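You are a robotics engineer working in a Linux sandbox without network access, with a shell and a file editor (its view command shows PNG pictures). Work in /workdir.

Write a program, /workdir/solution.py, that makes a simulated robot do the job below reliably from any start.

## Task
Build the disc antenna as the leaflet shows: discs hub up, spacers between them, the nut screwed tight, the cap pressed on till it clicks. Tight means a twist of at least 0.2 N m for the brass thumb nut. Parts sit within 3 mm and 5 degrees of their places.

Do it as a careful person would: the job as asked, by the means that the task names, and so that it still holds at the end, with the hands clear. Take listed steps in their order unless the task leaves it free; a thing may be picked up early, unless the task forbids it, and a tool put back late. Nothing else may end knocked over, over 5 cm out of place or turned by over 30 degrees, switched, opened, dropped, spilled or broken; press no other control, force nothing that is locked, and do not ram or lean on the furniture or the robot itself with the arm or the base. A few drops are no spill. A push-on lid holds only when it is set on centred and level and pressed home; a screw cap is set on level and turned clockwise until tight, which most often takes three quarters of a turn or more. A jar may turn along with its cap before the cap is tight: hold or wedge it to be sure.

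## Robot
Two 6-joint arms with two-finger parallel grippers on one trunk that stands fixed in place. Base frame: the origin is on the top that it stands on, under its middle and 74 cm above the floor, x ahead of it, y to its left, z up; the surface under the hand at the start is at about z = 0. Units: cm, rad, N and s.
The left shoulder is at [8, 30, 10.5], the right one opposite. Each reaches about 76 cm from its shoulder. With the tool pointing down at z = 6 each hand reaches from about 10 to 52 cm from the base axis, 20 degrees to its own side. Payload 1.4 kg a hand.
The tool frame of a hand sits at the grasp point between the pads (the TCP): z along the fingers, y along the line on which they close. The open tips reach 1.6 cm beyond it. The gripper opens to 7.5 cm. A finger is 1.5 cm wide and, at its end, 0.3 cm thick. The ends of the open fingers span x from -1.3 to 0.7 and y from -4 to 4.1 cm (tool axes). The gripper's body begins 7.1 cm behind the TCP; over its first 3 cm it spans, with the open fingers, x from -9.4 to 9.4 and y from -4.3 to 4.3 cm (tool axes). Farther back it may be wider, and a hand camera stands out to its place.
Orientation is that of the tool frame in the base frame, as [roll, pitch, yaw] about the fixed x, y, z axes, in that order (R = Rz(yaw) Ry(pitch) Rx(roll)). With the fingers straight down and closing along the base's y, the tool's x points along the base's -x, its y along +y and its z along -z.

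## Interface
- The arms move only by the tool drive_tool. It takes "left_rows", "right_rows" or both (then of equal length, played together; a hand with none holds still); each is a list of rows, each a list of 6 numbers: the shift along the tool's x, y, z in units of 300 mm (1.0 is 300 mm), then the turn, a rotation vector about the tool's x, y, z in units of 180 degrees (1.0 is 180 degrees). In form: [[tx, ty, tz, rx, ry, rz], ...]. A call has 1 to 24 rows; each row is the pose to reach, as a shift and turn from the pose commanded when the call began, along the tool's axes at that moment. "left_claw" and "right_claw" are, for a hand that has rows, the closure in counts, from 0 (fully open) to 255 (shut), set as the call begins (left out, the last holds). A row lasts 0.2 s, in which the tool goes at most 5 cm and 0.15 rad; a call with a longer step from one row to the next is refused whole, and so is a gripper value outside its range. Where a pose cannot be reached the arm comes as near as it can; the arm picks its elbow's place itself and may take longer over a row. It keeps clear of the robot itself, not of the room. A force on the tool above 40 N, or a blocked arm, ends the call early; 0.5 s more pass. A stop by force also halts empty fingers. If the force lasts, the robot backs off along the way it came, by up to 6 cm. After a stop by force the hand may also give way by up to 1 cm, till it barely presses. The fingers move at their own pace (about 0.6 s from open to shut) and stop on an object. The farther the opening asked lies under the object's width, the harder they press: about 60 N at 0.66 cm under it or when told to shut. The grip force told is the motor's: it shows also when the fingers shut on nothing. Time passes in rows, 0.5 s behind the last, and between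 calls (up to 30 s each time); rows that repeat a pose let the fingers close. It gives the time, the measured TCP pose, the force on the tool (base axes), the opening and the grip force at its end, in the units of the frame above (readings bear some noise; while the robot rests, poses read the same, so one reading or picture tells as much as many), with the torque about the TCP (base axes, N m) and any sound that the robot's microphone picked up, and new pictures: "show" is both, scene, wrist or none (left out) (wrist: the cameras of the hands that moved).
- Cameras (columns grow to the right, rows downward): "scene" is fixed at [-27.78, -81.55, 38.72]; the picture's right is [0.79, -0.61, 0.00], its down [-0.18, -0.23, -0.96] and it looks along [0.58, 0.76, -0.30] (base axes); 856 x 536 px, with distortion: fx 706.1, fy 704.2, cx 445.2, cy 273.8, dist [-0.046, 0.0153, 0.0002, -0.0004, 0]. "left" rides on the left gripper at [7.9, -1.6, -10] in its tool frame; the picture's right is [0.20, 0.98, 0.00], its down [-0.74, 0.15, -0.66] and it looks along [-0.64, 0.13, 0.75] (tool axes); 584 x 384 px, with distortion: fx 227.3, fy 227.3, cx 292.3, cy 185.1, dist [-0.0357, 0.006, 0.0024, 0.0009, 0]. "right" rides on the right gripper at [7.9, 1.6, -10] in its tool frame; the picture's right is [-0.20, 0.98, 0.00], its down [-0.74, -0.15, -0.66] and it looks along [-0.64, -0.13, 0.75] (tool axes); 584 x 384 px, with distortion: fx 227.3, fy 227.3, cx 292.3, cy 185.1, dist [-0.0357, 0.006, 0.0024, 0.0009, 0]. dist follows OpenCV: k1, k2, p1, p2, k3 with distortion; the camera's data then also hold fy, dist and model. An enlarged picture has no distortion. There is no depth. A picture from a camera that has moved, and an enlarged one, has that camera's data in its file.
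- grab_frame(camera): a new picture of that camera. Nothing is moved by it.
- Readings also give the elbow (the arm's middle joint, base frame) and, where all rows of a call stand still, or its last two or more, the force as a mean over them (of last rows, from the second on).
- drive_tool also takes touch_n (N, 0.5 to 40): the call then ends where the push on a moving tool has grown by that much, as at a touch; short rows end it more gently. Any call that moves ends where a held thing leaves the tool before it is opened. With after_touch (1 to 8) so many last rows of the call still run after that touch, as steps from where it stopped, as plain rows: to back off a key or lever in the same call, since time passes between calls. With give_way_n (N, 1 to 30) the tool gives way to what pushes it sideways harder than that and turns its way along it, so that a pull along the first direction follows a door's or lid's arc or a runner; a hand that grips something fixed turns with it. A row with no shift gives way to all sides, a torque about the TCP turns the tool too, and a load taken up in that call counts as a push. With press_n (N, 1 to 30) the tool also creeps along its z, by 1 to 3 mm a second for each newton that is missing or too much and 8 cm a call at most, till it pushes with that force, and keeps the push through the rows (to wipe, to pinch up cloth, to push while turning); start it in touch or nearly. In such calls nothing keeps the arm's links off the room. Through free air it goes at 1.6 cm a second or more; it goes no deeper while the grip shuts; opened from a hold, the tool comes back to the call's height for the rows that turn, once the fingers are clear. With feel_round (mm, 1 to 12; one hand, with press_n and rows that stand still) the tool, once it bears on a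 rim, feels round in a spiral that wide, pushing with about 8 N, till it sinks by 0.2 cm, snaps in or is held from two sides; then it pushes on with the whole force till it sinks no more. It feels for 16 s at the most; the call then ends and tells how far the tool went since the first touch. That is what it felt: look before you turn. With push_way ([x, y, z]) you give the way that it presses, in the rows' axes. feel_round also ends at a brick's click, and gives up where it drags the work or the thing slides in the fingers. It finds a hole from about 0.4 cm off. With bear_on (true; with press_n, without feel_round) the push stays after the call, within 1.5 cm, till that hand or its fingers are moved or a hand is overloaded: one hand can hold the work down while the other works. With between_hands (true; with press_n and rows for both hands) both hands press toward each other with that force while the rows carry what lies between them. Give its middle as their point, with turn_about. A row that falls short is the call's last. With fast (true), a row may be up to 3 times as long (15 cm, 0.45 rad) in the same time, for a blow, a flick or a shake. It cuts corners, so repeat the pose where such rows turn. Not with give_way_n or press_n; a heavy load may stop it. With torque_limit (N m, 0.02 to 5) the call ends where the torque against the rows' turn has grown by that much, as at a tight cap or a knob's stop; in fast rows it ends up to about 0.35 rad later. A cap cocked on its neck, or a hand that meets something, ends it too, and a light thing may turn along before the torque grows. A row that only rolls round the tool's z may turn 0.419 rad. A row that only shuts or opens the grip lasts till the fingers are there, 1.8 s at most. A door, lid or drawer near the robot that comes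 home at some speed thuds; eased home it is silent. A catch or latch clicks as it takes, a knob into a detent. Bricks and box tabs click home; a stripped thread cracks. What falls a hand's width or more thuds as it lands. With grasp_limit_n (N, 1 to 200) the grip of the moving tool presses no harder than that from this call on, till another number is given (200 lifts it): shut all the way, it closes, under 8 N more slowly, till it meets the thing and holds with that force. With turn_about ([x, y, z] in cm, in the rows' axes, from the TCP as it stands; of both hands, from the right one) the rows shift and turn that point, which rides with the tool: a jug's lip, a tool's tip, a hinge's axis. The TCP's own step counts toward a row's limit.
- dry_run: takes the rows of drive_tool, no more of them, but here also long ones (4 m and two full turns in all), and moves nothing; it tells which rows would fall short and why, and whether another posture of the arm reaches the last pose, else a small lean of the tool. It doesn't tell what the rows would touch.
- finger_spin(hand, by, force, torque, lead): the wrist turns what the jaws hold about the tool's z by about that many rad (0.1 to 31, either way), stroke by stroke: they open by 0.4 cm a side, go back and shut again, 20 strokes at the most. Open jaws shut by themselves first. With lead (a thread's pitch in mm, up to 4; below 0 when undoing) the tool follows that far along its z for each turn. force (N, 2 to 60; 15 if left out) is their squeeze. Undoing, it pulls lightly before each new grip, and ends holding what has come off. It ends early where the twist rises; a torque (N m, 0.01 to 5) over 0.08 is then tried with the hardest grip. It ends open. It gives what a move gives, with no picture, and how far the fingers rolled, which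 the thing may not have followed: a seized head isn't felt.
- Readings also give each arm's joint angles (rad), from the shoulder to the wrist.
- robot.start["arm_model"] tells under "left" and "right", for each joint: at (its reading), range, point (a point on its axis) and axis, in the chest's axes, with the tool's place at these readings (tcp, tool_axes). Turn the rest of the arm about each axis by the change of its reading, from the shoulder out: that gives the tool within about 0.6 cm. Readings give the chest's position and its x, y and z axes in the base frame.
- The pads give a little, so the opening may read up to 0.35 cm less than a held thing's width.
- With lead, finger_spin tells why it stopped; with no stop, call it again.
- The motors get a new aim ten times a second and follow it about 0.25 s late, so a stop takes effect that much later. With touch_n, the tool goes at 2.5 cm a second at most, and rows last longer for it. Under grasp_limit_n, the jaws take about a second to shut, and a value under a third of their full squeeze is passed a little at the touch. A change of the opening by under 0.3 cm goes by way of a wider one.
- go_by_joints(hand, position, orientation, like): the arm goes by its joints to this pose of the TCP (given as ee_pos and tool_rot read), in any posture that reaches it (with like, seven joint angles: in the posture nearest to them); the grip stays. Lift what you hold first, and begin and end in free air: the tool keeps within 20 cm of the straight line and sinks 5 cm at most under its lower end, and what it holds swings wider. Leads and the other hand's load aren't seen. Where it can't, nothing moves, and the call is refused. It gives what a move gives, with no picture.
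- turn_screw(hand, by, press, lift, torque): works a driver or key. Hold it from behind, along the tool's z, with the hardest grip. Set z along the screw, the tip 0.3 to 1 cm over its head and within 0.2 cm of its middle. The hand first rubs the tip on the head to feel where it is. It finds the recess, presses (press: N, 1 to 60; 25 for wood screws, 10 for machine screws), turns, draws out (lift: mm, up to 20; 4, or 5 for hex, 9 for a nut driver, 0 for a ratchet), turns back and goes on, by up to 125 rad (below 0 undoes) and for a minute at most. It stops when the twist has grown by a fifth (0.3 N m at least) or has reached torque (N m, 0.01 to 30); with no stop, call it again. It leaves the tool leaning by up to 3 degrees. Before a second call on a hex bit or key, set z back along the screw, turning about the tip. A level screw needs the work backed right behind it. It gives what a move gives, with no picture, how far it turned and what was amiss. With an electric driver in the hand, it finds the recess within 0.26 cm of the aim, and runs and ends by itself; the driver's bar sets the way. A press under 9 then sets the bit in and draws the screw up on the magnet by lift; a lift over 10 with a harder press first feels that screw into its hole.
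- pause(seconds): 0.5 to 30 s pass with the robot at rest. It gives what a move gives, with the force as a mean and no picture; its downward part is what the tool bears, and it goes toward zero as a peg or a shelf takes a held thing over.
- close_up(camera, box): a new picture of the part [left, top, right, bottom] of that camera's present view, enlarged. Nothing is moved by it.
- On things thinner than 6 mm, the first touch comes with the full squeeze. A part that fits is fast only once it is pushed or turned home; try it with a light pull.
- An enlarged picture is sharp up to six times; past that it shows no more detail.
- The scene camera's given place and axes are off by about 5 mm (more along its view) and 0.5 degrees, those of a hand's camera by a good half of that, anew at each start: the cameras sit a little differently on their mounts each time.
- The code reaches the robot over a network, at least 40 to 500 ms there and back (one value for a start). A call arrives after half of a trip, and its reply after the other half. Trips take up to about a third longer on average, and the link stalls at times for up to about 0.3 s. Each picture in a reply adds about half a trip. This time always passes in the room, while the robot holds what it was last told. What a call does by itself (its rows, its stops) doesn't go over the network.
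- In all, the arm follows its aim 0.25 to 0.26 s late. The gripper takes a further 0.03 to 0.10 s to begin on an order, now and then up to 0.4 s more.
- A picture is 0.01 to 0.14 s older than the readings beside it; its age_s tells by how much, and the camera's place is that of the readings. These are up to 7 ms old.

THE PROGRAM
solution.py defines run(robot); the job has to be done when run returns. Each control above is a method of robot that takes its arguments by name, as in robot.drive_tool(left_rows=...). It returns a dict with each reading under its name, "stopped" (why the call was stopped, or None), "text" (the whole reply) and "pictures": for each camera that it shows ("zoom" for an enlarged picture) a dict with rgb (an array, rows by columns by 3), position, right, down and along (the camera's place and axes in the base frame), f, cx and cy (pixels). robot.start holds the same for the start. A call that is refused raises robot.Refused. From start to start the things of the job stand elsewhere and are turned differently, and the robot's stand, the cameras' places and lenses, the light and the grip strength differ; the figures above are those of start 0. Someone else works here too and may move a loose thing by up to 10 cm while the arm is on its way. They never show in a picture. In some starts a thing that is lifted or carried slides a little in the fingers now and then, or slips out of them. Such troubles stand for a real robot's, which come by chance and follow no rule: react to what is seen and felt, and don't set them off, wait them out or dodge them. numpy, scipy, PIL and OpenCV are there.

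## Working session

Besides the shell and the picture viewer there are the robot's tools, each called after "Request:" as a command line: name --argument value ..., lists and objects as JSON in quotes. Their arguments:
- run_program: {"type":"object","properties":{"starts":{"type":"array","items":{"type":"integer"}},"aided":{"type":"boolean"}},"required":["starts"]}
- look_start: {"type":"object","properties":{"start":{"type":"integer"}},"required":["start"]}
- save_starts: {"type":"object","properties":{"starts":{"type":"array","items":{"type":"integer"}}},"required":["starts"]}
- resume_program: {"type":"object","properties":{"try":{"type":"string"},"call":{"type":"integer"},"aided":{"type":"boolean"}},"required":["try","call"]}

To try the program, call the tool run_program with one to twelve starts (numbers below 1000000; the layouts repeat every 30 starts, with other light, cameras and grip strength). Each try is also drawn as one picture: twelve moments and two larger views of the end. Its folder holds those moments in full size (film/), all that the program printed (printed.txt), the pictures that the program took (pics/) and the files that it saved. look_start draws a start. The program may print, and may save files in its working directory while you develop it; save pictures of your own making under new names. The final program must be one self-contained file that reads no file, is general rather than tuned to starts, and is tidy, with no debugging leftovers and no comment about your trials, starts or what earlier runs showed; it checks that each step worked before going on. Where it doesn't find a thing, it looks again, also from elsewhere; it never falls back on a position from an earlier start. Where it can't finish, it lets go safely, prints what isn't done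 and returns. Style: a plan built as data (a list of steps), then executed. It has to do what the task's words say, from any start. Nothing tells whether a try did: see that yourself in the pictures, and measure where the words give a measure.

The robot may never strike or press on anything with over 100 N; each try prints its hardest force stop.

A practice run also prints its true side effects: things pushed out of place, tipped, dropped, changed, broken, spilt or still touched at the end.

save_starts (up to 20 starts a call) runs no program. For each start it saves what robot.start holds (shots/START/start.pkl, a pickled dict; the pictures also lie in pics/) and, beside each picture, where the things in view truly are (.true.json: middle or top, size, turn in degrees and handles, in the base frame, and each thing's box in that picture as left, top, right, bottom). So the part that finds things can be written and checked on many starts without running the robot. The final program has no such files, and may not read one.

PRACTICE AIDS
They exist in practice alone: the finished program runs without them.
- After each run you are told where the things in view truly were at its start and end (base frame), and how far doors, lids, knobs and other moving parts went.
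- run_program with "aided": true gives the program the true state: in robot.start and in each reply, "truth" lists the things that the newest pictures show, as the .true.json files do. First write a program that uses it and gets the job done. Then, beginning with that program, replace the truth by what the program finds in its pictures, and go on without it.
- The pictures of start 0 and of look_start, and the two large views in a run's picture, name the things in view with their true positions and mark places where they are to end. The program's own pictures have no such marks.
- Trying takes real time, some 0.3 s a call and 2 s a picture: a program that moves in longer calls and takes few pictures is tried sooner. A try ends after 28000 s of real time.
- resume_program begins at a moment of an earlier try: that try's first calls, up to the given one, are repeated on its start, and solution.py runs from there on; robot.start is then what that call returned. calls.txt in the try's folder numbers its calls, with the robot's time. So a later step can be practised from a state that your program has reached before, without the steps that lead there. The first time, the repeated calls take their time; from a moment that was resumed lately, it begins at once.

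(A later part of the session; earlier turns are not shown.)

```bash
cd /workdir && cat src/d_job.py
```

```text
# ---------------------------------------------------------------- the bench

class Bench:
    """What stands where, how the hands get round it, and how they look at it."""

    LOOKOUTS = [(22, 30, 0.0), (34, 30, 0.0), (25, 30, -0.9), (24, 38, 0.6), (33, 24, -0.5), (33, 39, 0.4),
                (22, 30, -1.4)]
    PARKED = (22, 38, 0.5)

    def __init__(self, robot):
        self.arms = {side: Arm(robot, side) for side in ("left", "right")}
        self.stack = []
        self.attempt = 0
        self.foot_seen = self.foot_known = False
        self.rod_known = set()
        self.upset, self.tried = set(), []

    def other(self, arm):
        return self.arms["left" if arm.side == "right" else "right"]

    def seat(self):
        """The height of the top of what is on the rod."""
        return self.stack[-1][1] + self.stack[-1][0].solid.height if self.stack else COLLAR_TOP

    def antenna(self, arm):
        """The antenna as far as it is built and where it was last seen, as posts."""
        posts = [(7.0, FOOT_TOP), (0.4, ROD_TOP)]
        posts += [(max(cone[:2]), level + cone[3]) for kind, level in self.stack for cone in kind.solid.cones]
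        return [(*arm.rod[:2], radius, top) for radius, top in posts] if self.foot_seen else []

    # -------- getting round

    def room_at(self, arm, joints, width, posts):
        """How much room an arm has from the robot itself and from some posts."""
        hand, forearm = arm.balls(joints, width)
        whole, other = np.vstack([hand, forearm]), self.other(arm)
        bases = [(each.root[0], each.root[1] + y, radius, top) for each in (arm, other)
                 for y, radius, top in ((0, 6.0, 14.0), (-7, 4.6, 6.0), (7, 4.6, 6.0))]
        return min(room_beside(hand, bases), room_beside(whole, [(0, 0, 3.5, 80), *posts]),
                   room_between(whole, np.vstack(other.balls(other.joints, other.width))))

    def room(self, arm, pose, width, posts=()):
        """The room at a pose; negative where the arm can't be there."""
        joints, reached = arm.joints_for(pose, spare=0.04)
        return self.room_at(arm, joints, width, posts) if reached else -9.0

    def risen(self, arm, pose):
        """A pose above another, in which the whole hand is higher than the rod."""
        bearing = arm.bearing(pose[:3, 3])
        out = np.clip(norm((pose[:3, 3] - arm.root)[:2]), 25, 38)
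        return pose_of(arm.root + heading(bearing) * out + UP * 24.5, leaning(bearing, 35 * DEG))

    def go(self, arm, *poses, opening=None):
        """Go a long way, over the top or round by the outside if the antenna is in between."""
        here, goal, posts = arm.pose, poses[0], self.antenna(arm) + [(0, 0, 200, FOOT_TOP)]
        up, down, outside = self.risen(arm, here), self.risen(arm, goal), self.lookout(arm, self.PARKED)
        best = (-99.0, None)
        for via in ([], [up], [down], [up, down], [outside], [up, outside], [outside, down]):
            path = arm.route(*via, *poses)
            rooms = [self.room_at(arm, joints, max(arm.width, opening or 0), posts) for joints in [arm.joints] + path]
            best = max(best, (min(rooms) - min(rooms[0], rooms[-1], 3.0), path), key=lambda pair: pair[0])
            if best[0] > -0.5:
                break
        if via: note('  go via', len(via), 'room %.1f' % best[0])  # DEBUG
        if best[0] < -3.5:
            raise Trouble(f"the {arm.side} arm finds no free way")
        arm.require(arm.drive(best[1], True, opening=opening))

    def lookout(self, arm, place):
        """The pose from which a hand looks over the bench at a place, or the nearest to it that the arm can take."""
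        x, y, azimuth = place
        pose = pose_of([x, y * arm.sign, 16.5], leaning(azimuth * arm.sign, 0.1))
        return arm.pose_at(arm.joints_for(pose, spare=0.07)[0])

    def park(self, arm):
        self.go(arm, self.lookout(arm, self.PARKED), opening=None if arm.load else 0.2)

    def withdraw(self, arm):
        """Rise clear of whatever the hand is at."""
        near = self.foot_seen and norm((arm.pose[:3, 3] - arm.rod)[:2]) < 10 and arm.pose[2, 3] > 11
        rise = (ROD_TOP + 3.5 if near else 8.0) - arm.pose[2, 3]
        if rise > 0:
            arm.move(shifted(arm.pose, UP * rise))

    # -------- looking

    def surveys(self, arm, order):
        """Whole pictures from one lookout after the other."""
        for index in order:
            pose = self.lookout(arm, self.LOOKOUTS[index])
            if self.room(arm, pose, 0, self.antenna(arm)) > 2.5:
                self.go(arm, pose, opening=None if arm.load else 0.2)
                yield arm.look()

    def inspect(self, arm, part, spread, any_way=False):
        """Look closely at a loose part and note where it is. Tells whether it was there."""
        solid = part.kind.solid
        if any_way:
            part.base, part.axis, part.flat = part.middle() - UP * solid.middle, UP, True
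        guess = at_level(part.base, part.floor) if part.flat else part.base
        view = arm.look_at(np.vstack(solid.bodies(guess, part.axis)), 0.3 + spread)
        fit = find_solid(view, solid, guess, part.axis, spread + 0.3, 5 * DEG)
        if any_way:
            askew = find_askew(view, part, spread)
            note('askew %.2f' % askew.score, askew.base - guess, askew.axis, 'upright %.2f' % fit.score)  # DEBUG
            tilted = abs(askew.axis[2]) < np.cos(12 * DEG) and askew.score > fit.score + 0.06
            if askew.score > 0.65 and (tilted or solid.radius > 1):
                fit, part.flat = askew, False
        overlay('inspect', view, [(solid, fit)])  # DEBUG
        note('inspect', part.kind.name, 'score %.2f' % fit.score, fit.base - guess, np.cross(UP, fit.axis)[:2] / DEG, part.flat)  # DEBUG
        if fit.score >= 0.57 and not part.kind.has_colour(view, fit): note('WRONG COLOUR')  # DEBUG
        if fit.score < 0.57 or not part.kind.has_colour(view, fit):
            return False
        if part.flat and solid.radius < 2 and spread > 1:
            if fit_solid(view, SMALL_PLATE, fit.base, fit.axis, 0.1, 1 * DEG, 5).score > 0.65:
                note('a plate is under it')  # DEBUG
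                return False
            part.around += pegs_beside(view, solid, fit.base)
        if part.flat:
            fit = arm.learn(fit, solid, part.floor, part.kind.axis_sd)
        if fit:
            part.base, part.axis = fit.base, UP if part.flat else fit.axis
        return bool(fit)

    def tried_at(self, place):
        """The azimuths from which a part has been tried for here in vain, within the present step."""
        return [degrees for other, degrees in self.tried if norm((other - place)[:2]) < 1.5]

    def find_part(self, arm, kind):
        """A loose part of this kind, or None. Doubtful sightings count only once no clear one is to be had."""
        for order, most_doubt in ((range(3), 1.15), (range(len(self.LOOKOUTS)), 2.5)):
            for view in self.surveys(arm, order):
                view.block([Solid([(radius, radius, top - 1.2, top)]).bodies(np.array([x, y, 0]), UP)[0]
                            for x, y, radius, top in self.antenna(arm)[2:]])
                plan = Map(view, 1.0)
                sightings = plan.sightings()
                ranked = sorted(((doubt + 0.55 * len(self.tried_at(place)[:2]), place)
                                 for doubt, other, place in sightings if other is kind and place[1] * arm.sign > -3),
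                                key=lambda pair: pair[0])
                for guess in [place for doubt, place in ranked if doubt < most_doubt][:3]:
                    note('sighting', [s[0] for s in sightings if s[2] is guess and s[1] is kind][0], guess)  # DEBUG
                    part = Loose(kind, guess, guess[2], plan.surroundings(sightings, kind, guess))
                    if self.inspect(arm, part, 1.5, kind in self.upset):
                        return part
        return None

    def check_held(self, arm, spread, trust=0.0):
        """See how the part lies in the fingers. Gives how far it has slid.

        Its range shows poorly, so unless it has slid, that is changed only as far as it is trusted.
        """
        kind, guess = arm.load, arm.held.carried(arm.pose)
        if arm.width < kind.width - 0.6:
            raise Trouble(f"the fingers are shut to {arm.width} cm: the {kind.name} is not between them")
        for spread, turn_sd in ((spread, min(5, 3 * DEG / kind.axis_sd) * DEG), (1.2, 15 * DEG)):
            view = arm.look_at(np.vstack(kind.solid.bodies(guess.base, guess.axis)), spread)
            fit = find_solid(view, kind.solid, guess.base, guess.axis, spread, turn_sd)
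            overlay('held', view, [(kind.solid, fit)])  # DEBUG
            new = fit.carried(inverse(view.tool))  # DEBUG
            note('held score %.2f' % fit.score, new.base, new.base - arm.held.base, np.cross(arm.held.axis, new.axis) / DEG, arm.width)  # DEBUG
            if fit.score > 0.55:
                held = fit.carried(inverse(view.tool))
                sight, moved = unit(arm.held.base - arm.mount[:3, 3]), held.base - arm.held.base
                slid = norm(np.cross(sight, moved))
                if slid < (0.25 if trust else 0.1):
                    held.base = held.base - sight * (moved @ sight) * (1 - trust)
                arm.held = held
                return slid
        raise Trouble(f"the {kind.name} is not seen upright in the fingers")

    def look_past_load(self, arm, points, margin):
        view = arm.look_at(points, margin)
        if arm.load:
            held = arm.held.carried(view.tool)
            view.block(arm.load.solid.bodies(held.base, held.axis), 6)
        return view

    def see_thread(self, arm, spread):
        """Find the rod's tip by the thread, after a wide look closely too. Gives it with its direction, or None."""
        fit = Fit(arm.rod, UP)
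        for spread in [spread] + [0.8] * (spread > 2):
            tip = fit.base
            view = self.look_past_load(arm, [tip, tip - 3 * UP], 0.2 + 0.7 * spread)
            if self.stack:
                kind, level = self.stack[-1]
                view.block(kind.solid.bodies(tip - UP * (ROD_TOP - level), UP)[-1:], 0)
            fit = find_rod(view, tip, UP, spread)
            overlay('rod', view, [(ROD_END, fit or Fit(tip, UP))])  # DEBUG
            frame = spin(UP * arm.bearing(tip))  # DEBUG
            note('rod', fit and ('score %.1f' % fit.score, (fit.base - tip) @ frame, np.cross(UP, fit.axis) @ frame / DEG))  # DEBUG
            if not fit:
                return None
        return arm.learn(fit, ROD_END, ROD_TOP, on_rod=True)

    def see_on_rod(self, arm, kind, level, spread):
        """Find a part that should sit on the rod at this level. Gives the rod's tip and direction, or None."""
        guess = at_level(arm.rod, level)
        view = self.look_past_load(arm, np.vstack(kind.solid.bodies(guess, UP)), 0.2 + 0.7 * spread)
        fit = find_solid(view, kind.solid, guess, UP, spread, 2 * DEG)
        overlay('onrod', view, [(kind.solid, fit)])  # DEBUG
        frame = spin(UP * arm.bearing(guess))  # DEBUG
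        note('on rod', kind.name, 'score %.2f' % fit.score, (fit.base - guess) @ frame, np.cross(UP, fit.axis) @ frame / DEG)  # DEBUG
        fit = fit.score > 0.5 and arm.learn(fit, kind.solid, level, kind.axis_sd, on_rod=True, level_sd=0.05)
        return Fit(fit.base + fit.axis * (ROD_TOP - level), fit.axis) if fit else None

    def see_tip(self, arm, spread):
        """Find the rod's tip by the thread or, once that is partly covered, by the topmost part."""
        if self.seat() < ROD_TOP - 3.5:
            return self.see_thread(arm, spread)
        return self.see_on_rod(arm, *self.stack[-1], spread)

    def see_shaft(self, arm, rod):
        """Set the rod right sideways by what shows of it under the held part."""
        length = min(ROD_TOP - self.seat() - 0.4, 3.0 + 1.3 * max(arm.load.solid.radius - 1, 0))
        shaft = Solid([(0.297, 0.297, -length, -0.35)], rims=False)
        view = self.look_past_load(arm, [rod.base - UP * length, rod.base - UP * max(length - 4, 0)], 0.3)
        side = nodding(view, rod.base, rod.axis)[3:]
        fit = best_fit(fit_solid(view, shaft, rod.base + side * off, rod.axis, 0.1, 0.2 * DEG, 8)
                       for off in np.arange(-3, 4) * 0.12)
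        overlay('shaft', view, [(shaft, fit)])  # DEBUG
        note('shaft score %.2f' % fit.score, (fit.base - rod.base) @ side)  # DEBUG
        return Fit(rod.base + side * ((fit.base - rod.base) @ side), rod.axis) if fit.score > 0.65 else rod

    def see_nut(self, arm, spread):
        """Find the nut on the rod, and note its height over the disc under it. Gives where it is, or None."""
        (kind, under), (_, level) = self.stack[-2:]
        guess = at_level(arm.rod, level)
        view = arm.look_at(np.vstack(NUT.solid.bodies(guess, UP) + kind.solid.bodies(at_level(guess, under), UP)), 0.5)
        nut = find_solid(view, NUT.solid, guess, UP, spread, 2 * DEG)
        view.block(NUT.solid.bodies(nut.base, nut.axis), 4)
        below = best_fit(fit_solid(view, kind.solid, nut.base - nut.axis * (kind.solid.height + gap), nut.axis,
                                   0.15, 0.5 * DEG, 8) for gap in np.arange(0, 0.9, 0.2))
        overlay('nut', view, [(NUT.solid, nut), (kind.solid, below)])  # DEBUG
        note('nut %.2f disc %.2f gap %.2f (%.2f)' % (nut.score, below.score, (nut.base - below.base) @ nut.axis - kind.solid.height, self.nut_gap()), nut.base - guess)  # DEBUG
        if min(nut.score, below.score) > 0.55:
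            self.note_nut(np.clip(under + (nut.base - below.base) @ nut.axis - level, -0.12, 0.12) * 0.4)
        fit = nut.score > 0.55 and arm.learn(nut, NUT.solid, self.stack[-1][1], NUT.axis_sd, on_rod=True, level_sd=0.05)
        return fit.base if fit else None

    def nut_gap(self):
        (kind, under), (_, level) = self.stack[-2:]
        return level - under - kind.solid.height

    def note_nut(self, rise):
        self.stack[-1] = (NUT, self.stack[-1][1] + max(rise, -self.nut_gap()))

    # -------- finding the antenna

    def find_foot(self, arm):
        best = (0.5, None)
        for each in (arm, self.other(arm)):
            for view in self.surveys(each, (2, 0, 1, 6)):
                best = max(best, Map(view, FOOT_TOP - 0.3).foot(), key=lambda pair: pair[0])
                note('foot', best)  # DEBUG
                if best[0] > 0.75:
                    break
            self.park(each)
            if best[0] > 0.75:
                break
        if best[1] is None:
            raise Trouble("the antenna's foot is not in sight")
        for each in self.arms.values():
            each.expect_rod(best[1])
        self.foot_seen = self.foot_known = True

    def lose_rod(self, arm):
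        arm.distrust()
        self.foot_known, self.rod_known = False, set()
        raise Trouble(f"the {arm.side} camera does not see the rod where it was")

    def lean_at_rod(self, arm):
< truncated lines 274-516 >
...d not self.see_tip(arm, 2.5):
            self.lose_rod(arm)
        if self.room(arm, shifted(self.on_rod(arm, Fit(arm.rod, UP)), UP * 0.6), arm.width) < 0:
            raise Trouble(f"the {arm.load.name} lies so in the fingers that the arm can't hold it level over the rod")
        if self.seat() < ROD_TOP - 3.5:
            arm.require(arm.move(beside(-4.5)))
            self.see_tip(arm, 0.5)
            arm.require(arm.move(beside(1.8)))
        rod = Fit(arm.rod, UP)
        self.brought_by = arm
        arm.require(descend(arm, self.on_rod(arm, rod), [1.8, 1.3]))
        if arm.load.solid.radius < 3:
            rod = self.see_tip(arm, 0.5) or rod
        arm.require(descend(arm, self.on_rod(arm, rod), [0.9, 0.55, 0.25]))
        self.check_held(arm, 0.3)
        if arm.load.solid.radius < 2:
            rod = self.see_tip(arm, 0.3) or rod
        return rod if self.seat() > ROD_TOP - 2 else self.see_shaft(arm, rod)

    def start_on_rod(self, arm):
        """Get the rod's tip into the held part, feeling round for it if need be. Gives the pose at the tip."""
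        rod, turn = self.line_up(arm), spin(UP * arm.bearing(arm.rod))
        for index, (ahead, left) in enumerate(self.SEARCH):
            goal = shifted(self.on_rod(arm, rod), turn @ [ahead - arm.overreach, left, 0])
            arm.require(descend(arm, goal, [1.0, 0.6, 0.25] if index else [0.15]))
            descend(arm, goal, [-0.1, -0.4, -0.7], free=False, touch_n=20)
            off = gap_between(goal, arm.pose)[:3] @ turn
            note('enter', (ahead, left), (gap_between(goal, arm.pose).reshape(2, 3) @ turn).ravel() * [1, 1, 1, 57, 57, 57], arm.reply[arm.side + '_force'] @ turn, arm.overreach)  # DEBUG
            if off[2] < -0.4 and norm(off[:2] + [ahead, left]) < 0.62 and self.check_held(arm, 0.3) < 0.2:
                arm.overreach = np.clip(arm.overreach - 0.5 * (ahead + off[0]), -0.2, 0.3)
                return goal
            note('MISSED')  # DEBUG
            arm.require(arm.move(shifted(arm.pose, UP * 1.2)))
            self.check_held(arm, 0.4)
        raise Trouble(f"the {arm.load.name} does not go over the rod's tip")

    def lower(self, arm, goal, depth):
        """Slide the held part so far down the rod."""
        descend(arm, goal, np.linspace(-0.7, -depth, int(depth / 1.5) + 2)[1:], free=False, touch_n=20)
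        note('lowered', depth, goal[2, 3] - arm.pose[2, 3], arm.reply[arm.side + '_force'])  # DEBUG
        if goal[2, 3] - arm.pose[2, 3] < depth - 0.6 or arm.width < arm.load.width - 0.6:
            raise Trouble(f"the {arm.load.name} does not slide down the rod with the hand")

    def back_off(self, arm):
        """Take the open fingers back from the rod."""
        back = -heading(arm.azimuth())
        away = shifted(arm.pose, UP + back)
        arm.require(arm.move(away, shifted(away, UP * 1.5 + back * 4)))

    def is_seated(self, arm, kind, level):
        """Whether a part is seen on the rod at this level, from where the hand is or from lower down beside it."""
        arm.allow_creep(0.1)
        if self.see_on_rod(arm, kind, level, 0.8):
            return True
        azimuth = arm.bearing(arm.rod)
        for side, height, back in ((10, 4, 2), (9, 8, 1), (7, 11, 0)):
            point = at_level(arm.rod, min(level + height, ROD_TOP + 3)) - heading(azimuth) * back
            pose = self.aside(arm, pose_of(point, leaning(azimuth, self.lean_at_rod(arm))), side)
            if self.room(arm, pose, arm.width, self.antenna(arm)) > 1.8:
                self.go(arm, pose)
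                if self.see_on_rod(arm, kind, level, 0.6):
                    return True
        return False

    def has_arrived(self, kind, level):
        """Whether a part that left the fingers over the rod is in its place; if so, it is noted there.

        Glare can hide a part. If it was felt to slide down, the level of the next one then vouches for it.
        """
        arm = self.brought_by
        if not arm or arm.load:
            return False
        self.meet_rod(arm)
        seen = self.is_seated(arm, kind, level)
        self.park(arm)
        arrived = seen or self.felt_on and self.top_seen and kind not in (NUT, CAP)
        if arrived:
            self.stack.append((kind, level))
            self.top_seen = seen
        self.brought_by, self.felt_on = None, False
        return arrived

    def leave_on_rod(self, arm, level):
        """Let go of a part that was felt to go over the rod, and see it come to its place."""
        kind, self.felt_on = arm.load, True
        self.release(arm)
        self.back_off(arm)
        if not self.has_arrived(kind, level):
            raise Trouble(f"the {kind.name} is not seen in its place on the rod")

    def put_on(self, arm, kind):
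        level = self.seat() + (self.NUT_START if kind is NUT else 0)
        if not self.has_arrived(kind, level):
            arm = self.fetch(arm, kind)
            self.lower(arm, self.start_on_rod(arm), min(ROD_TOP - level - (0 if kind is NUT else 0.15), 6.5))
            self.leave_on_rod(arm, level)

    # -------- the nut and the cap

    @staticmethod
    def at_top(kind, base, azimuth, lean):
        """The pose in which the fingers take the topmost part on the rod."""
        return shifted(gripping(kind, base, azimuth, lean), -0.15 * UP - 0.2 * heading(azimuth))

    def reach_for_top(self, arm, azimuth, lean):
        """Put the open fingers round the topmost part on the rod."""
        kind, level = self.stack[-1]
        above = shifted(self.at_top(kind, at_level(arm.rod, level), azimuth, lean), UP * 3.0)
        self.go(arm, self.risen(arm, arm.pose), self.aside(arm, above, 5), above, opening=kind.width + 1.2)
        arm.allow_creep(0.2)
        if not self.see_tip(arm, 0.9):
            self.lose_rod(arm)
        arm.require(descend(arm, self.at_top(kind, at_level(arm.rod, level), azimuth, lean), [1.5, 0]))

    def best_stroke(self, arm):
        """How good it is, the azimuths through which a hand can turn the nut clockwise, and the lean for that."""
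        def easy(pose):
            return arm.joints_for(pose)[0][2] > 0.72 and self.room(arm, pose, NUT.width + 1.2) > 1.5

        base, strokes = at_level(arm.rod, self.stack[-1][1]), [(-99, [], 0.0)]
        azimuths = arm.bearing(base) + np.arange(9, -10, -1) * 5 * DEG
        for lean in np.array([34, 38, 42, 46]) * DEG:
            runs, count = ndimage.label([easy(self.at_top(NUT, base, azimuth, lean)) for azimuth in azimuths])
            strokes += [((runs == run).sum() - lean / DEG / 2, azimuths[runs == run], lean)
                        for run in range(1, count + 1) if (runs == run).sum() >= 5]
        return max(strokes, key=lambda stroke: stroke[0])

    def stroke(self, arm, azimuths, lean):
        """Turn back with open fingers, take the nut and turn it. Yields the twist after each quarter of the way."""
        def poses(base, azimuths):
            return [self.at_top(NUT, base, azimuth, lean) for azimuth in azimuths]

        arm.require(arm.move(*poses(at_level(arm.rod, self.stack[-1][1]),
                                    np.linspace(arm.azimuth(azimuths[0]), azimuths[0], len(azimuths))[1:])))
        arm.allow_creep(0.15)
        base = self.see_nut(arm, 0.5)
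        base = self.see_nut(arm, 1.0) if base is None else base
        if base is None:
            raise Trouble("the nut is not seen between the fingers")
        arm.require(arm.move(*poses(base, azimuths[:1])))
        if not arm.grip(0) or arm.width < NUT.width - 0.5:
            raise Trouble(f"the fingers do not shut on the nut: they stand {arm.width} cm apart")
        for piece in np.array_split(azimuths[1:], 4):
            free = arm.move(*poses(base - UP * 0.03, piece), free=False, torque_limit=self.TWIST_LIMIT + 0.1)
            if not free and "torque" in str(arm.reply["stopped"]):
                yield np.inf
                return
            arm.require(free)
            self.note_nut(-self.PITCH * len(piece) * 5 / 360)
            yield arm.twist(base)

    def tighten(self, arm, kind):
        arm = max((arm, self.other(arm)), key=lambda each: self.best_stroke(each)[0] + 2 * (each is arm))
        self.meet_rod(arm)
        _, azimuths, lean = self.best_stroke(arm)
        note('stroke', arm.side, len(azimuths), lean / DEG)  # DEBUG
        if not len(azimuths):
            raise Trouble("neither hand has room to turn the nut")
        self.reach_for_top(arm, azimuths.mean(), lean)
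        idle, felt, most, firm = [[] for _ in range(4)], 0.0, 0.0, 0
        for _ in range(int(3600 * DEG / np.ptp(azimuths))):
            for readings, twist in zip(idle, self.stroke(arm, azimuths, lean)):
                before = felt
                felt = min(twist - np.median(readings or [self.IDLE_TWIST]), self.TWIST_LIMIT)
                note('twist', twist, felt, 'gap', self.nut_gap(), arm.width)  # DEBUG
                if self.nut_gap() < 0.1:
                    most = max(most, (before + felt) / 2)
                    firm += felt > self.TIGHT
                elif twist < np.inf:
                    readings.append(twist)
                if most >= self.TWIST_WANTED:
                    break
            arm.grip(NUT.width + 1.2)
            if most >= self.TWIST_WANTED or firm >= 8:
                break
        arm.require(arm.move(*[self.at_top(NUT, at_level(arm.rod, self.stack[-1][1]), azimuth, lean)
                               for azimuth in np.linspace(arm.azimuth(azimuths[0]), azimuths.mean(), 10)]))
        self.back_off(arm)
        self.park(arm)
        for each in self.arms.values():
            each.allow_creep(1.0)
        if most < self.TIGHT + 0.03:
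            raise Trouble(f"the nut stands {self.nut_gap():.2f} cm over the disc and took {most:.2f} N m at most")

    def has_clicked(self):
        """Whether the cap has been heard to snap on, and not to pop off since."""
        sounds = sorted(sound for arm in self.arms.values() for sound in arm.sounds if sound[0] > self.pressed_at)
        return re.findall("snap|click|pop", " ".join(text for _, text in sounds))[-1:] in (["snap"], ["click"])

    def press_home(self, arm, start):
        """Push down from a pose bit by bit till it clicks, and ease off again."""
        for depth in np.arange(0, 2.0, 0.3):
            free = arm.move(shifted(start, -UP * depth), free=False)
            note('press', depth, start[2, 3] - arm.pose[2, 3], arm.reply[arm.side + '_force'], arm.width)  # DEBUG
            if self.has_clicked() or not free:
                break
        arm.move(shifted(arm.pose, -UP * 0.1), free=False)

    def press_on(self, arm, kind):
        level = ROD_TOP - self.CAP_DEPTH
        if self.stack[-1][0] is not kind and not self.has_arrived(kind, level):
            arm = self.fetch(arm, kind)
            self.pressed_at = arm.reply["t"]
            self.press_home(arm, shifted(self.start_on_rod(arm), -UP * self.CAP_DEPTH))
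            self.leave_on_rod(arm, level)
        if not self.has_clicked():
            arm = min(self.arms.values(), key=lambda each: norm(each.rod - each.root))
            self.meet_rod(arm)
            self.reach_for_top(arm, arm.bearing(arm.rod), self.lean_at_rod(arm))
            arm.require(arm.grip(0))
            self.press_home(arm, arm.pose)
            arm.grip(kind.width + 1.2)
            self.back_off(arm)
            self.park(arm)
        if not self.has_clicked():
            raise Trouble(f"the {kind.name} has not clicked")

    # -------- after a trouble

    def regroup(self):
        """Get both hands clear. What they hold askew, or have failed with twice, is put back."""
        for arm in self.arms.values():
            if arm.load and arm.width < arm.load.width - 0.6:
                arm.load = arm.held = None
            if not arm.load and arm.width > 0.6:
                arm.grip(min(arm.width + 1.0, 7.5))
            self.withdraw(arm)
        for arm in self.arms.values():
            self.park(arm)
        for arm in self.arms.values():
            if arm.load and (self.attempt % 2 == 0 or not self.is_held(arm)):
                self.put_back(arm)
                self.park(arm)

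    def is_held(self, arm):
        try:
            self.check_held(arm, 0.6)
        except Trouble:
            return False
        return angle(arm.held.axis, -UP) < 55 * DEG

    def let_go(self):
        for arm in self.arms.values():
            if arm.load:
                self.put_back(arm)
                self.park(arm)


# ---------------------------------------------------------------- the plan

ATTEMPTS = 6
PLAN = [
    ("learn the left hand's errors", Job.learn_hand, "left", None),
    ("learn the right hand's errors", Job.learn_hand, "right", None),
    ("find the rod with the left hand", Job.learn_rod, "left", None),
    ("find the rod with the right hand", Job.learn_rod, "right", None),
    ("put on the large silver disc", Job.put_on, "left", LARGE_DISC),
    ("put on the first white spacer", Job.put_on, "right", WHITE_SPACER),
    ("put on the copper disc", Job.put_on, "left", COPPER_DISC),
    ("put on the second white spacer", Job.put_on, "right", WHITE_SPACER),
    ("put on the gold disc", Job.put_on, "left", GOLD_DISC),
    ("put on the first black spacer", Job.put_on, "right", BLACK_SPACER),
    ("put on the first small silver disc", Job.put_on, "left", SMALL_DISC),
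    ("put on the second black spacer", Job.put_on, "right", BLACK_SPACER),
    ("put on the second small silver disc", Job.put_on, "left", SMALL_DISC),
    ("put on the third black spacer", Job.put_on, "right", BLACK_SPACER),
    ("put on the third small silver disc", Job.put_on, "right", SMALL_DISC),
    ("put on the nut", Job.put_on, "right", NUT),
    ("screw the nut tight", Job.tighten, "right", NUT),
    ("press on the cap till it clicks", Job.press_on, "right", CAP),
]


def carry_out(job, step, troubles):
    """Do a step, trying anew after each trouble. Tells whether it is done."""
    text, action, side, kind = step
    job.brought_by, job.tried = None, []
    for job.attempt in range(ATTEMPTS):
        try:
            if job.attempt:
                job.regroup()
            action(job, job.arms[side], kind)
            return True
        except troubles as trouble:
            print(f"{text}: {trouble}")
            job.upset.add(kind)
    return False


def give_up(job, steps, troubles):
    """Get the hands clear and empty, and tell which steps are left."""
    for action in (job.regroup, job.let_go):
        try:
            action()
        except troubles as trouble:
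            print(f"while letting go: {trouble}")
    print("Not done: " + "; ".join(text for text, *_ in steps) + ".")


def run(robot):
    job, troubles = Job(robot), (Trouble, robot.Refused, ValueError, cv2.error)
    for index, step in enumerate(PLAN):
        if not carry_out(job, step, troubles):
            return give_up(job, PLAN[index:], troubles)
    print("The antenna is built.")
```

```bash
cd /workdir && sed -n 272,520p src/d_job.py
```

```text
    def lean_at_rod(self, arm):
        for lean in np.arange(32, 52, 2) * DEG:
            if arm.joints_for(pose_of(arm.rod + UP * 3.5, leaning(arm.bearing(arm.rod), lean)), spare=0.1)[1]:
                return lean
        raise Trouble(f"the {arm.side} arm does not reach the rod")

    def aside(self, arm, pose, distance):
        """A pose swung about the arm's base, toward the arm's own side."""
        return turn_about(arm.root, spin(UP * arm.sign * distance / norm((arm.rod - arm.root)[:2]))) @ pose

    def over_rod(self, arm):
        azimuth = arm.bearing(arm.rod)
        return pose_of(arm.rod + UP * 3.5 - heading(azimuth), leaning(azimuth, self.lean_at_rod(arm)))

    def meet_rod(self, arm):
        """Find the rod, unless this hand knows it: from the side, from straight behind and from low down."""
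        if not self.foot_known:
            self.find_foot(self.other(arm) if arm.load or self.attempt % 2 else arm)
        if arm.side in self.rod_known:
            return
        wide = 7 + (arm.load.solid.radius if arm.load else 0)
        self.go(arm, self.risen(arm, arm.pose))
        for side, spread in ((wide, 3.5), (wide + 4, 3.5), (wide + 2, 6.0)):
            self.go(arm, self.aside(arm, self.over_rod(arm), side))
            if self.see_tip(arm, spread):
                break
        else:
            self.lose_rod(arm)
        seen = 0
        for side, height in ((0, 0), (wide, 0), (wide, -6)):
            if (side or not arm.load) and (seen or not height):
                arm.require(arm.move(self.aside(arm, shifted(self.over_rod(arm), UP * height), side)))
                seen += self.see_tip(arm, 1.2) is not None
        arm.require(arm.move(self.aside(arm, self.over_rod(arm), wide + 1)))
        if not seen:
            self.lose_rod(arm)
        self.rod_known.add(arm.side)


# ---------------------------------------------------------------- the job

def gripping(kind, base, azimuth, lean):
    """The pose in which the fingers take an upright part."""
    axes = leaning(azimuth, lean)
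    return pose_of(base + UP * kind.grip_level - 0.15 * heading(azimuth) - axes @ PAD_CORNER, axes)


def taking(part, azimuth, lean, height=0.0):
    """The same for a loose part, which may be tilted, and so far up along its axis."""
    upright = gripping(part.kind, part.base + UP * height, azimuth, lean)
    return turn_about(part.base, swing(UP, part.axis)) @ upright


def pinching(part, azimuth, lean, tilt=90 * DEG):
    """The pose in which the very ends of the pads are on the middle of a part that rests on its floor so tilted."""
    axes, solid = leaning(azimuth, lean), part.kind.solid
    middle = at_level(part.middle(), part.floor + solid.middle * np.cos(tilt) + solid.radius * np.sin(tilt))
    return pose_of(middle - 1.25 * axes[:, 2], axes)


def descend(arm, goal, heights, way=UP, **limits):
    """Come down on a pose in stages. Tells whether nothing stopped the arm."""
    return all(arm.move(shifted(goal, way * height), **limits) for height in heights)


class Job(Bench):
    """The steps. Each can be taken up again after a trouble."""

    SEARCH = [(0, 0), (-0.24, 0), (-0.05, 0.19), (-0.05, -0.19), (0.24, 0), (-0.48, 0), (-0.3, 0.19), (-0.3, -0.19),
              (0.2, 0.19), (0.2, -0.19), (0.48, 0)]
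    TIGHT, TWIST_WANTED, TWIST_LIMIT, IDLE_TWIST, PITCH = 0.2, 0.27, 0.36, 0.15, 0.1
    NUT_START, CAP_DEPTH = 0.55, 1.0

    def __init__(self, robot):
        super().__init__(robot)
        self.brought_by = None
        self.felt_on, self.top_seen, self.pressed_at = False, True, np.inf

    # -------- getting ready

    def learn_hand(self, arm, kind):
        if self.attempt:
            self.go(arm, self.lookout(arm, self.LOOKOUTS[self.attempt]), opening=7.5 - 0.8 * self.attempt)
        if not arm.find_own_fingers():
            raise Trouble(f"the {arm.side} camera does not make out its fingers")
        seen = 0
        for view in self.surveys(arm, range(len(self.LOOKOUTS))):
            before = arm.pose
            for _, kind, base in sorted(Map(view, 1.0).sightings()[:6], key=lambda s: s[1].axis_sd)[:3]:
                seen += self.inspect(arm, Loose(kind, carry(arm.pose @ inverse(before), base), base[2]), 1.5)
            if seen >= 2:
                return self.park(arm)
        raise Trouble(f"the {arm.side} camera makes out no parts")

    def learn_rod(self, arm, kind):
        self.meet_rod(arm)
        self.park(arm)

    # -------- picking up

    def awkwardness(self, arm, part, pose):
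        """How little room a hand has at a loose part, from the robot, the antenna, other things and the floor."""
        opening, joints = part.kind.width + 1.2, arm.joints_for(pose)[0]
        hand = np.vstack([arm.balls(joints, width)[0] for width in (part.kind.width, opening)])
        room = min(self.room(arm, shifted(pose, UP * height), opening, self.antenna(arm)) for height in (0, 6))
        lowest, outmost = (hand[:, 2] - hand[:, 3]).min(), (np.abs(hand[:, 1]) + hand[:, 3]).max()
        lacks = [2.0 - room, 1.5 * (1.0 - room_beside(hand, part.posts())), 5 * (part.floor - lowest),
                 outmost - BENCH_HALF]
        return (np.maximum(lacks, 0) ** 2).sum()

    def ways_in(self, arm, part, lean, tried):
        """How awkward it is to come at a part from each azimuth. Those that were tried in vain count as more so."""
        radial = arm.bearing(part.base)
        return {degrees: self.awkwardness(arm, part, taking(part, radial + degrees * DEG, lean)) + abs(degrees) / 200
                + sum(2 * np.exp(-((degrees - other) / 25) ** 2) for other in tried)
                for degrees in range(-100, 101, 10)}

    def look_again(self, arm, part, spread, any_way=False):
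        if not self.inspect(arm, part, spread, any_way):
            raise Trouble(f"the {part.kind.name} is no longer seen where it was")

    def shut_on(self, arm, part, goal):
        """Come down beside a part, shut the fingers on it and lift it."""
        kind = part.kind
        arm.require(descend(arm, goal, [0.9, 0.4, 0], UP if part.is_lying() else part.axis))
        note('down', gap_between(goal, arm.pose) * [1, 1, 1, 57, 57, 57])  # DEBUG
        if arm.pose[2, 3] > goal[2, 3] + 0.25:
            arm.grip(kind.width + 0.3)
        if arm.pose[2, 3] > goal[2, 3] + 0.25:
            raise Trouble(f"the fingers do not get down beside the {kind.name}")
        held = Fit(part.base, part.axis).carried(inverse(arm.pose))
        shut = arm.grip(0)
        note('gripped', arm.width, arm.reply[arm.side + '_grasp_force'])  # DEBUG
        if not shut or not -0.45 < arm.width - kind.width < 0.1:
            raise Trouble(f"the fingers do not shut on the {kind.name}: they stand {arm.width} cm apart")
        arm.load, arm.held, arm.taken_from = kind, held, goal
        arm.require(arm.move(shifted(goal, UP * 1.5), step=0.5, free=False) and arm.move(shifted(goal, UP * 5)))

    def pick_up(self, arm, part):
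        """Take a part so that it can be held level over the rod. Tells whether it is within reach."""
        kind, lean, before, degrees = part.kind, self.lean_at_rod(arm), self.tried, None
        tried = self.tried_at(part.base)
        for _ in range(3):
            costs = self.ways_in(arm, part, lean, tried)
            if min(costs.values()) > 20:
                return False
            if degrees is not None and costs[degrees] < min(costs.values()) + 0.3:
                break
            degrees = min(costs, key=costs.get)
            note('azimuth', degrees, costs[degrees], 'lean', lean / DEG, np.array([p[:2] for p in part.around if p[2] < 0.3]).round(1).tolist()[:6])  # DEBUG
            azimuth, self.tried = arm.bearing(part.base) + degrees * DEG, before + [(part.base, degrees)]
            self.go(arm, shifted(taking(part, azimuth, lean), UP * 6), opening=kind.width + 1.2)
            self.look_again(arm, part, 1.5)
        above = kind.solid.height - kind.grip_level + 0.7
        arm.require(descend(arm, taking(part, azimuth, lean), [above + 1, above], part.axis))
        self.look_again(arm, part, 0.4)
        self.shut_on(arm, part, taking(part, azimuth, lean))
        self.tried = before
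        self.check_held(arm, 0.4, trust=0.7 if kind.solid.radius > 2 else 0.3)
        return True

    def best_pinch(self, arm, part):
        """How awkward it is to pinch a lying part, the turn from its axis, the lean, and whether it will then stand."""
        azimuth, either_way = np.arctan2(*part.axis[1::-1]), part.kind in (WHITE_SPACER, BLACK_SPACER)
        ways = [(flip, lean * DEG, lean < 0 and (either_way or not flip))
                for flip in (0, np.pi) for lean in (-24, -19, -14, 5, 20)]
        return min((self.awkwardness(arm, part, pinching(part, azimuth + flip, lean)) + 5 * lean + 6 * (not stands),
                    flip, lean, stands) for flip, lean, stands in ways)

    def stand_up(self, arm, part):
        """Pinch a lying part with the fingers leaning back, and set it down with them leaning ahead.

        Where the arm can't lean back, the part is only turned to where it can. Tells whether the part was moved.
        """
        def pinch():
            return pinching(part, np.arctan2(*part.axis[1::-1]) + flip, lean)

        for any_way in (True, False):
            cost, flip, lean, stands = self.best_pinch(arm, part)
            note('stand up', cost, flip, lean / DEG, stands)  # DEBUG
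            if cost > 25:
                return False
            self.go(arm, shifted(pinch(), UP * 6), opening=part.kind.width + 1.2)
            self.look_again(arm, part, 1.5, any_way)
            if not part.is_lying():
                return False
        arm.require(descend(arm, pinch(), [3.0, 2.0]))
        self.look_again(arm, part, 0.4)
        self.shut_on(arm, part, pinch())
        azimuths = arm.bearing(part.base) + np.arange(-100, 101, 10) * DEG
        if stands:
            ways = [[pinching(part, azimuth, 45 * DEG, 45 * DEG + lean)] for azimuth in azimuths]
        else:
            ways = [[pinching(part, azimuth, lean), pinching(part, azimuth - flip, -24 * DEG)] for azimuth in azimuths]
        arm.taken_from = min(ways, key=lambda poses: sum(self.awkwardness(arm, part, pose) for pose in poses)
                             + angle(poses[0][:3, 0], arm.pose[:3, 0]) / 4)[0]
        self.put_back(arm)
        return True

    def fetch(self, arm, kind):
        """Get a part into this hand or, if it doesn't find one, into the other. Gives that hand."""
        hands = (arm, self.other(arm))
        for hand in hands:
            if hand.load is kind:
                return hand
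        for hand in hands:
            part = self.find_part(hand, kind)
            for _ in range(2):
                if part and part.is_lying() and self.stand_up(hand, part):
                    part = self.find_part(hand, kind)
            if part and not part.is_lying() and self.pick_up(hand, part):
                return hand
            self.park(hand)
        raise Trouble(f"no {kind.name} is in sight and in reach")

    def put_back(self, arm):
        """Set what a hand holds down where it came from."""
        self.go(arm, shifted(arm.taken_from, UP * 6))
        descend(arm, arm.taken_from, [2.0, 1.0, 0.4, 0.05], touch_n=15)
        self.release(arm)
        self.withdraw(arm)

    def release(self, arm):
        arm.grip(arm.load.width + 1.1)
        arm.load = arm.held = None

    # -------- threading

    def on_rod(self, arm, rod):
        """The pose in which the held part's underside is on the rod's tip, and in line with it."""
        axes = leaning(arm.bearing(arm.rod), np.arctan2(-arm.held.axis[0], -arm.held.axis[2]))
        axes = swing(axes @ arm.held.axis, rod.axis) @ axes
        return pose_of(rod.base - axes @ arm.held.base, axes)

    def line_up(self, arm):
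        """Bring the held part to just over the rod's tip. Gives the rod as last seen."""
        def beside(height):
            return self.aside(arm, shifted(self.on_rod(arm, Fit(arm.rod, UP)), UP * height), 6.7)

        self.meet_rod(arm)
        arm.allow_creep(0.1)
        self.go(arm, self.risen(arm, arm.pose), beside(1.6))
        self.check_held(arm, 0.4)
        if not self.see_tip(arm, 1.0) and not self.see_tip(arm, 2.5):
            self.lose_rod(arm)
        if self.room(arm, shifted(self.on_rod(arm, Fit(arm.rod, UP)), UP * 0.6), arm.width) < 0:
            raise Trouble(f"the {arm.load.name} lies so in the fingers that the arm can't hold it level over the rod")
        if self.seat() < ROD_TOP - 3.5:
```

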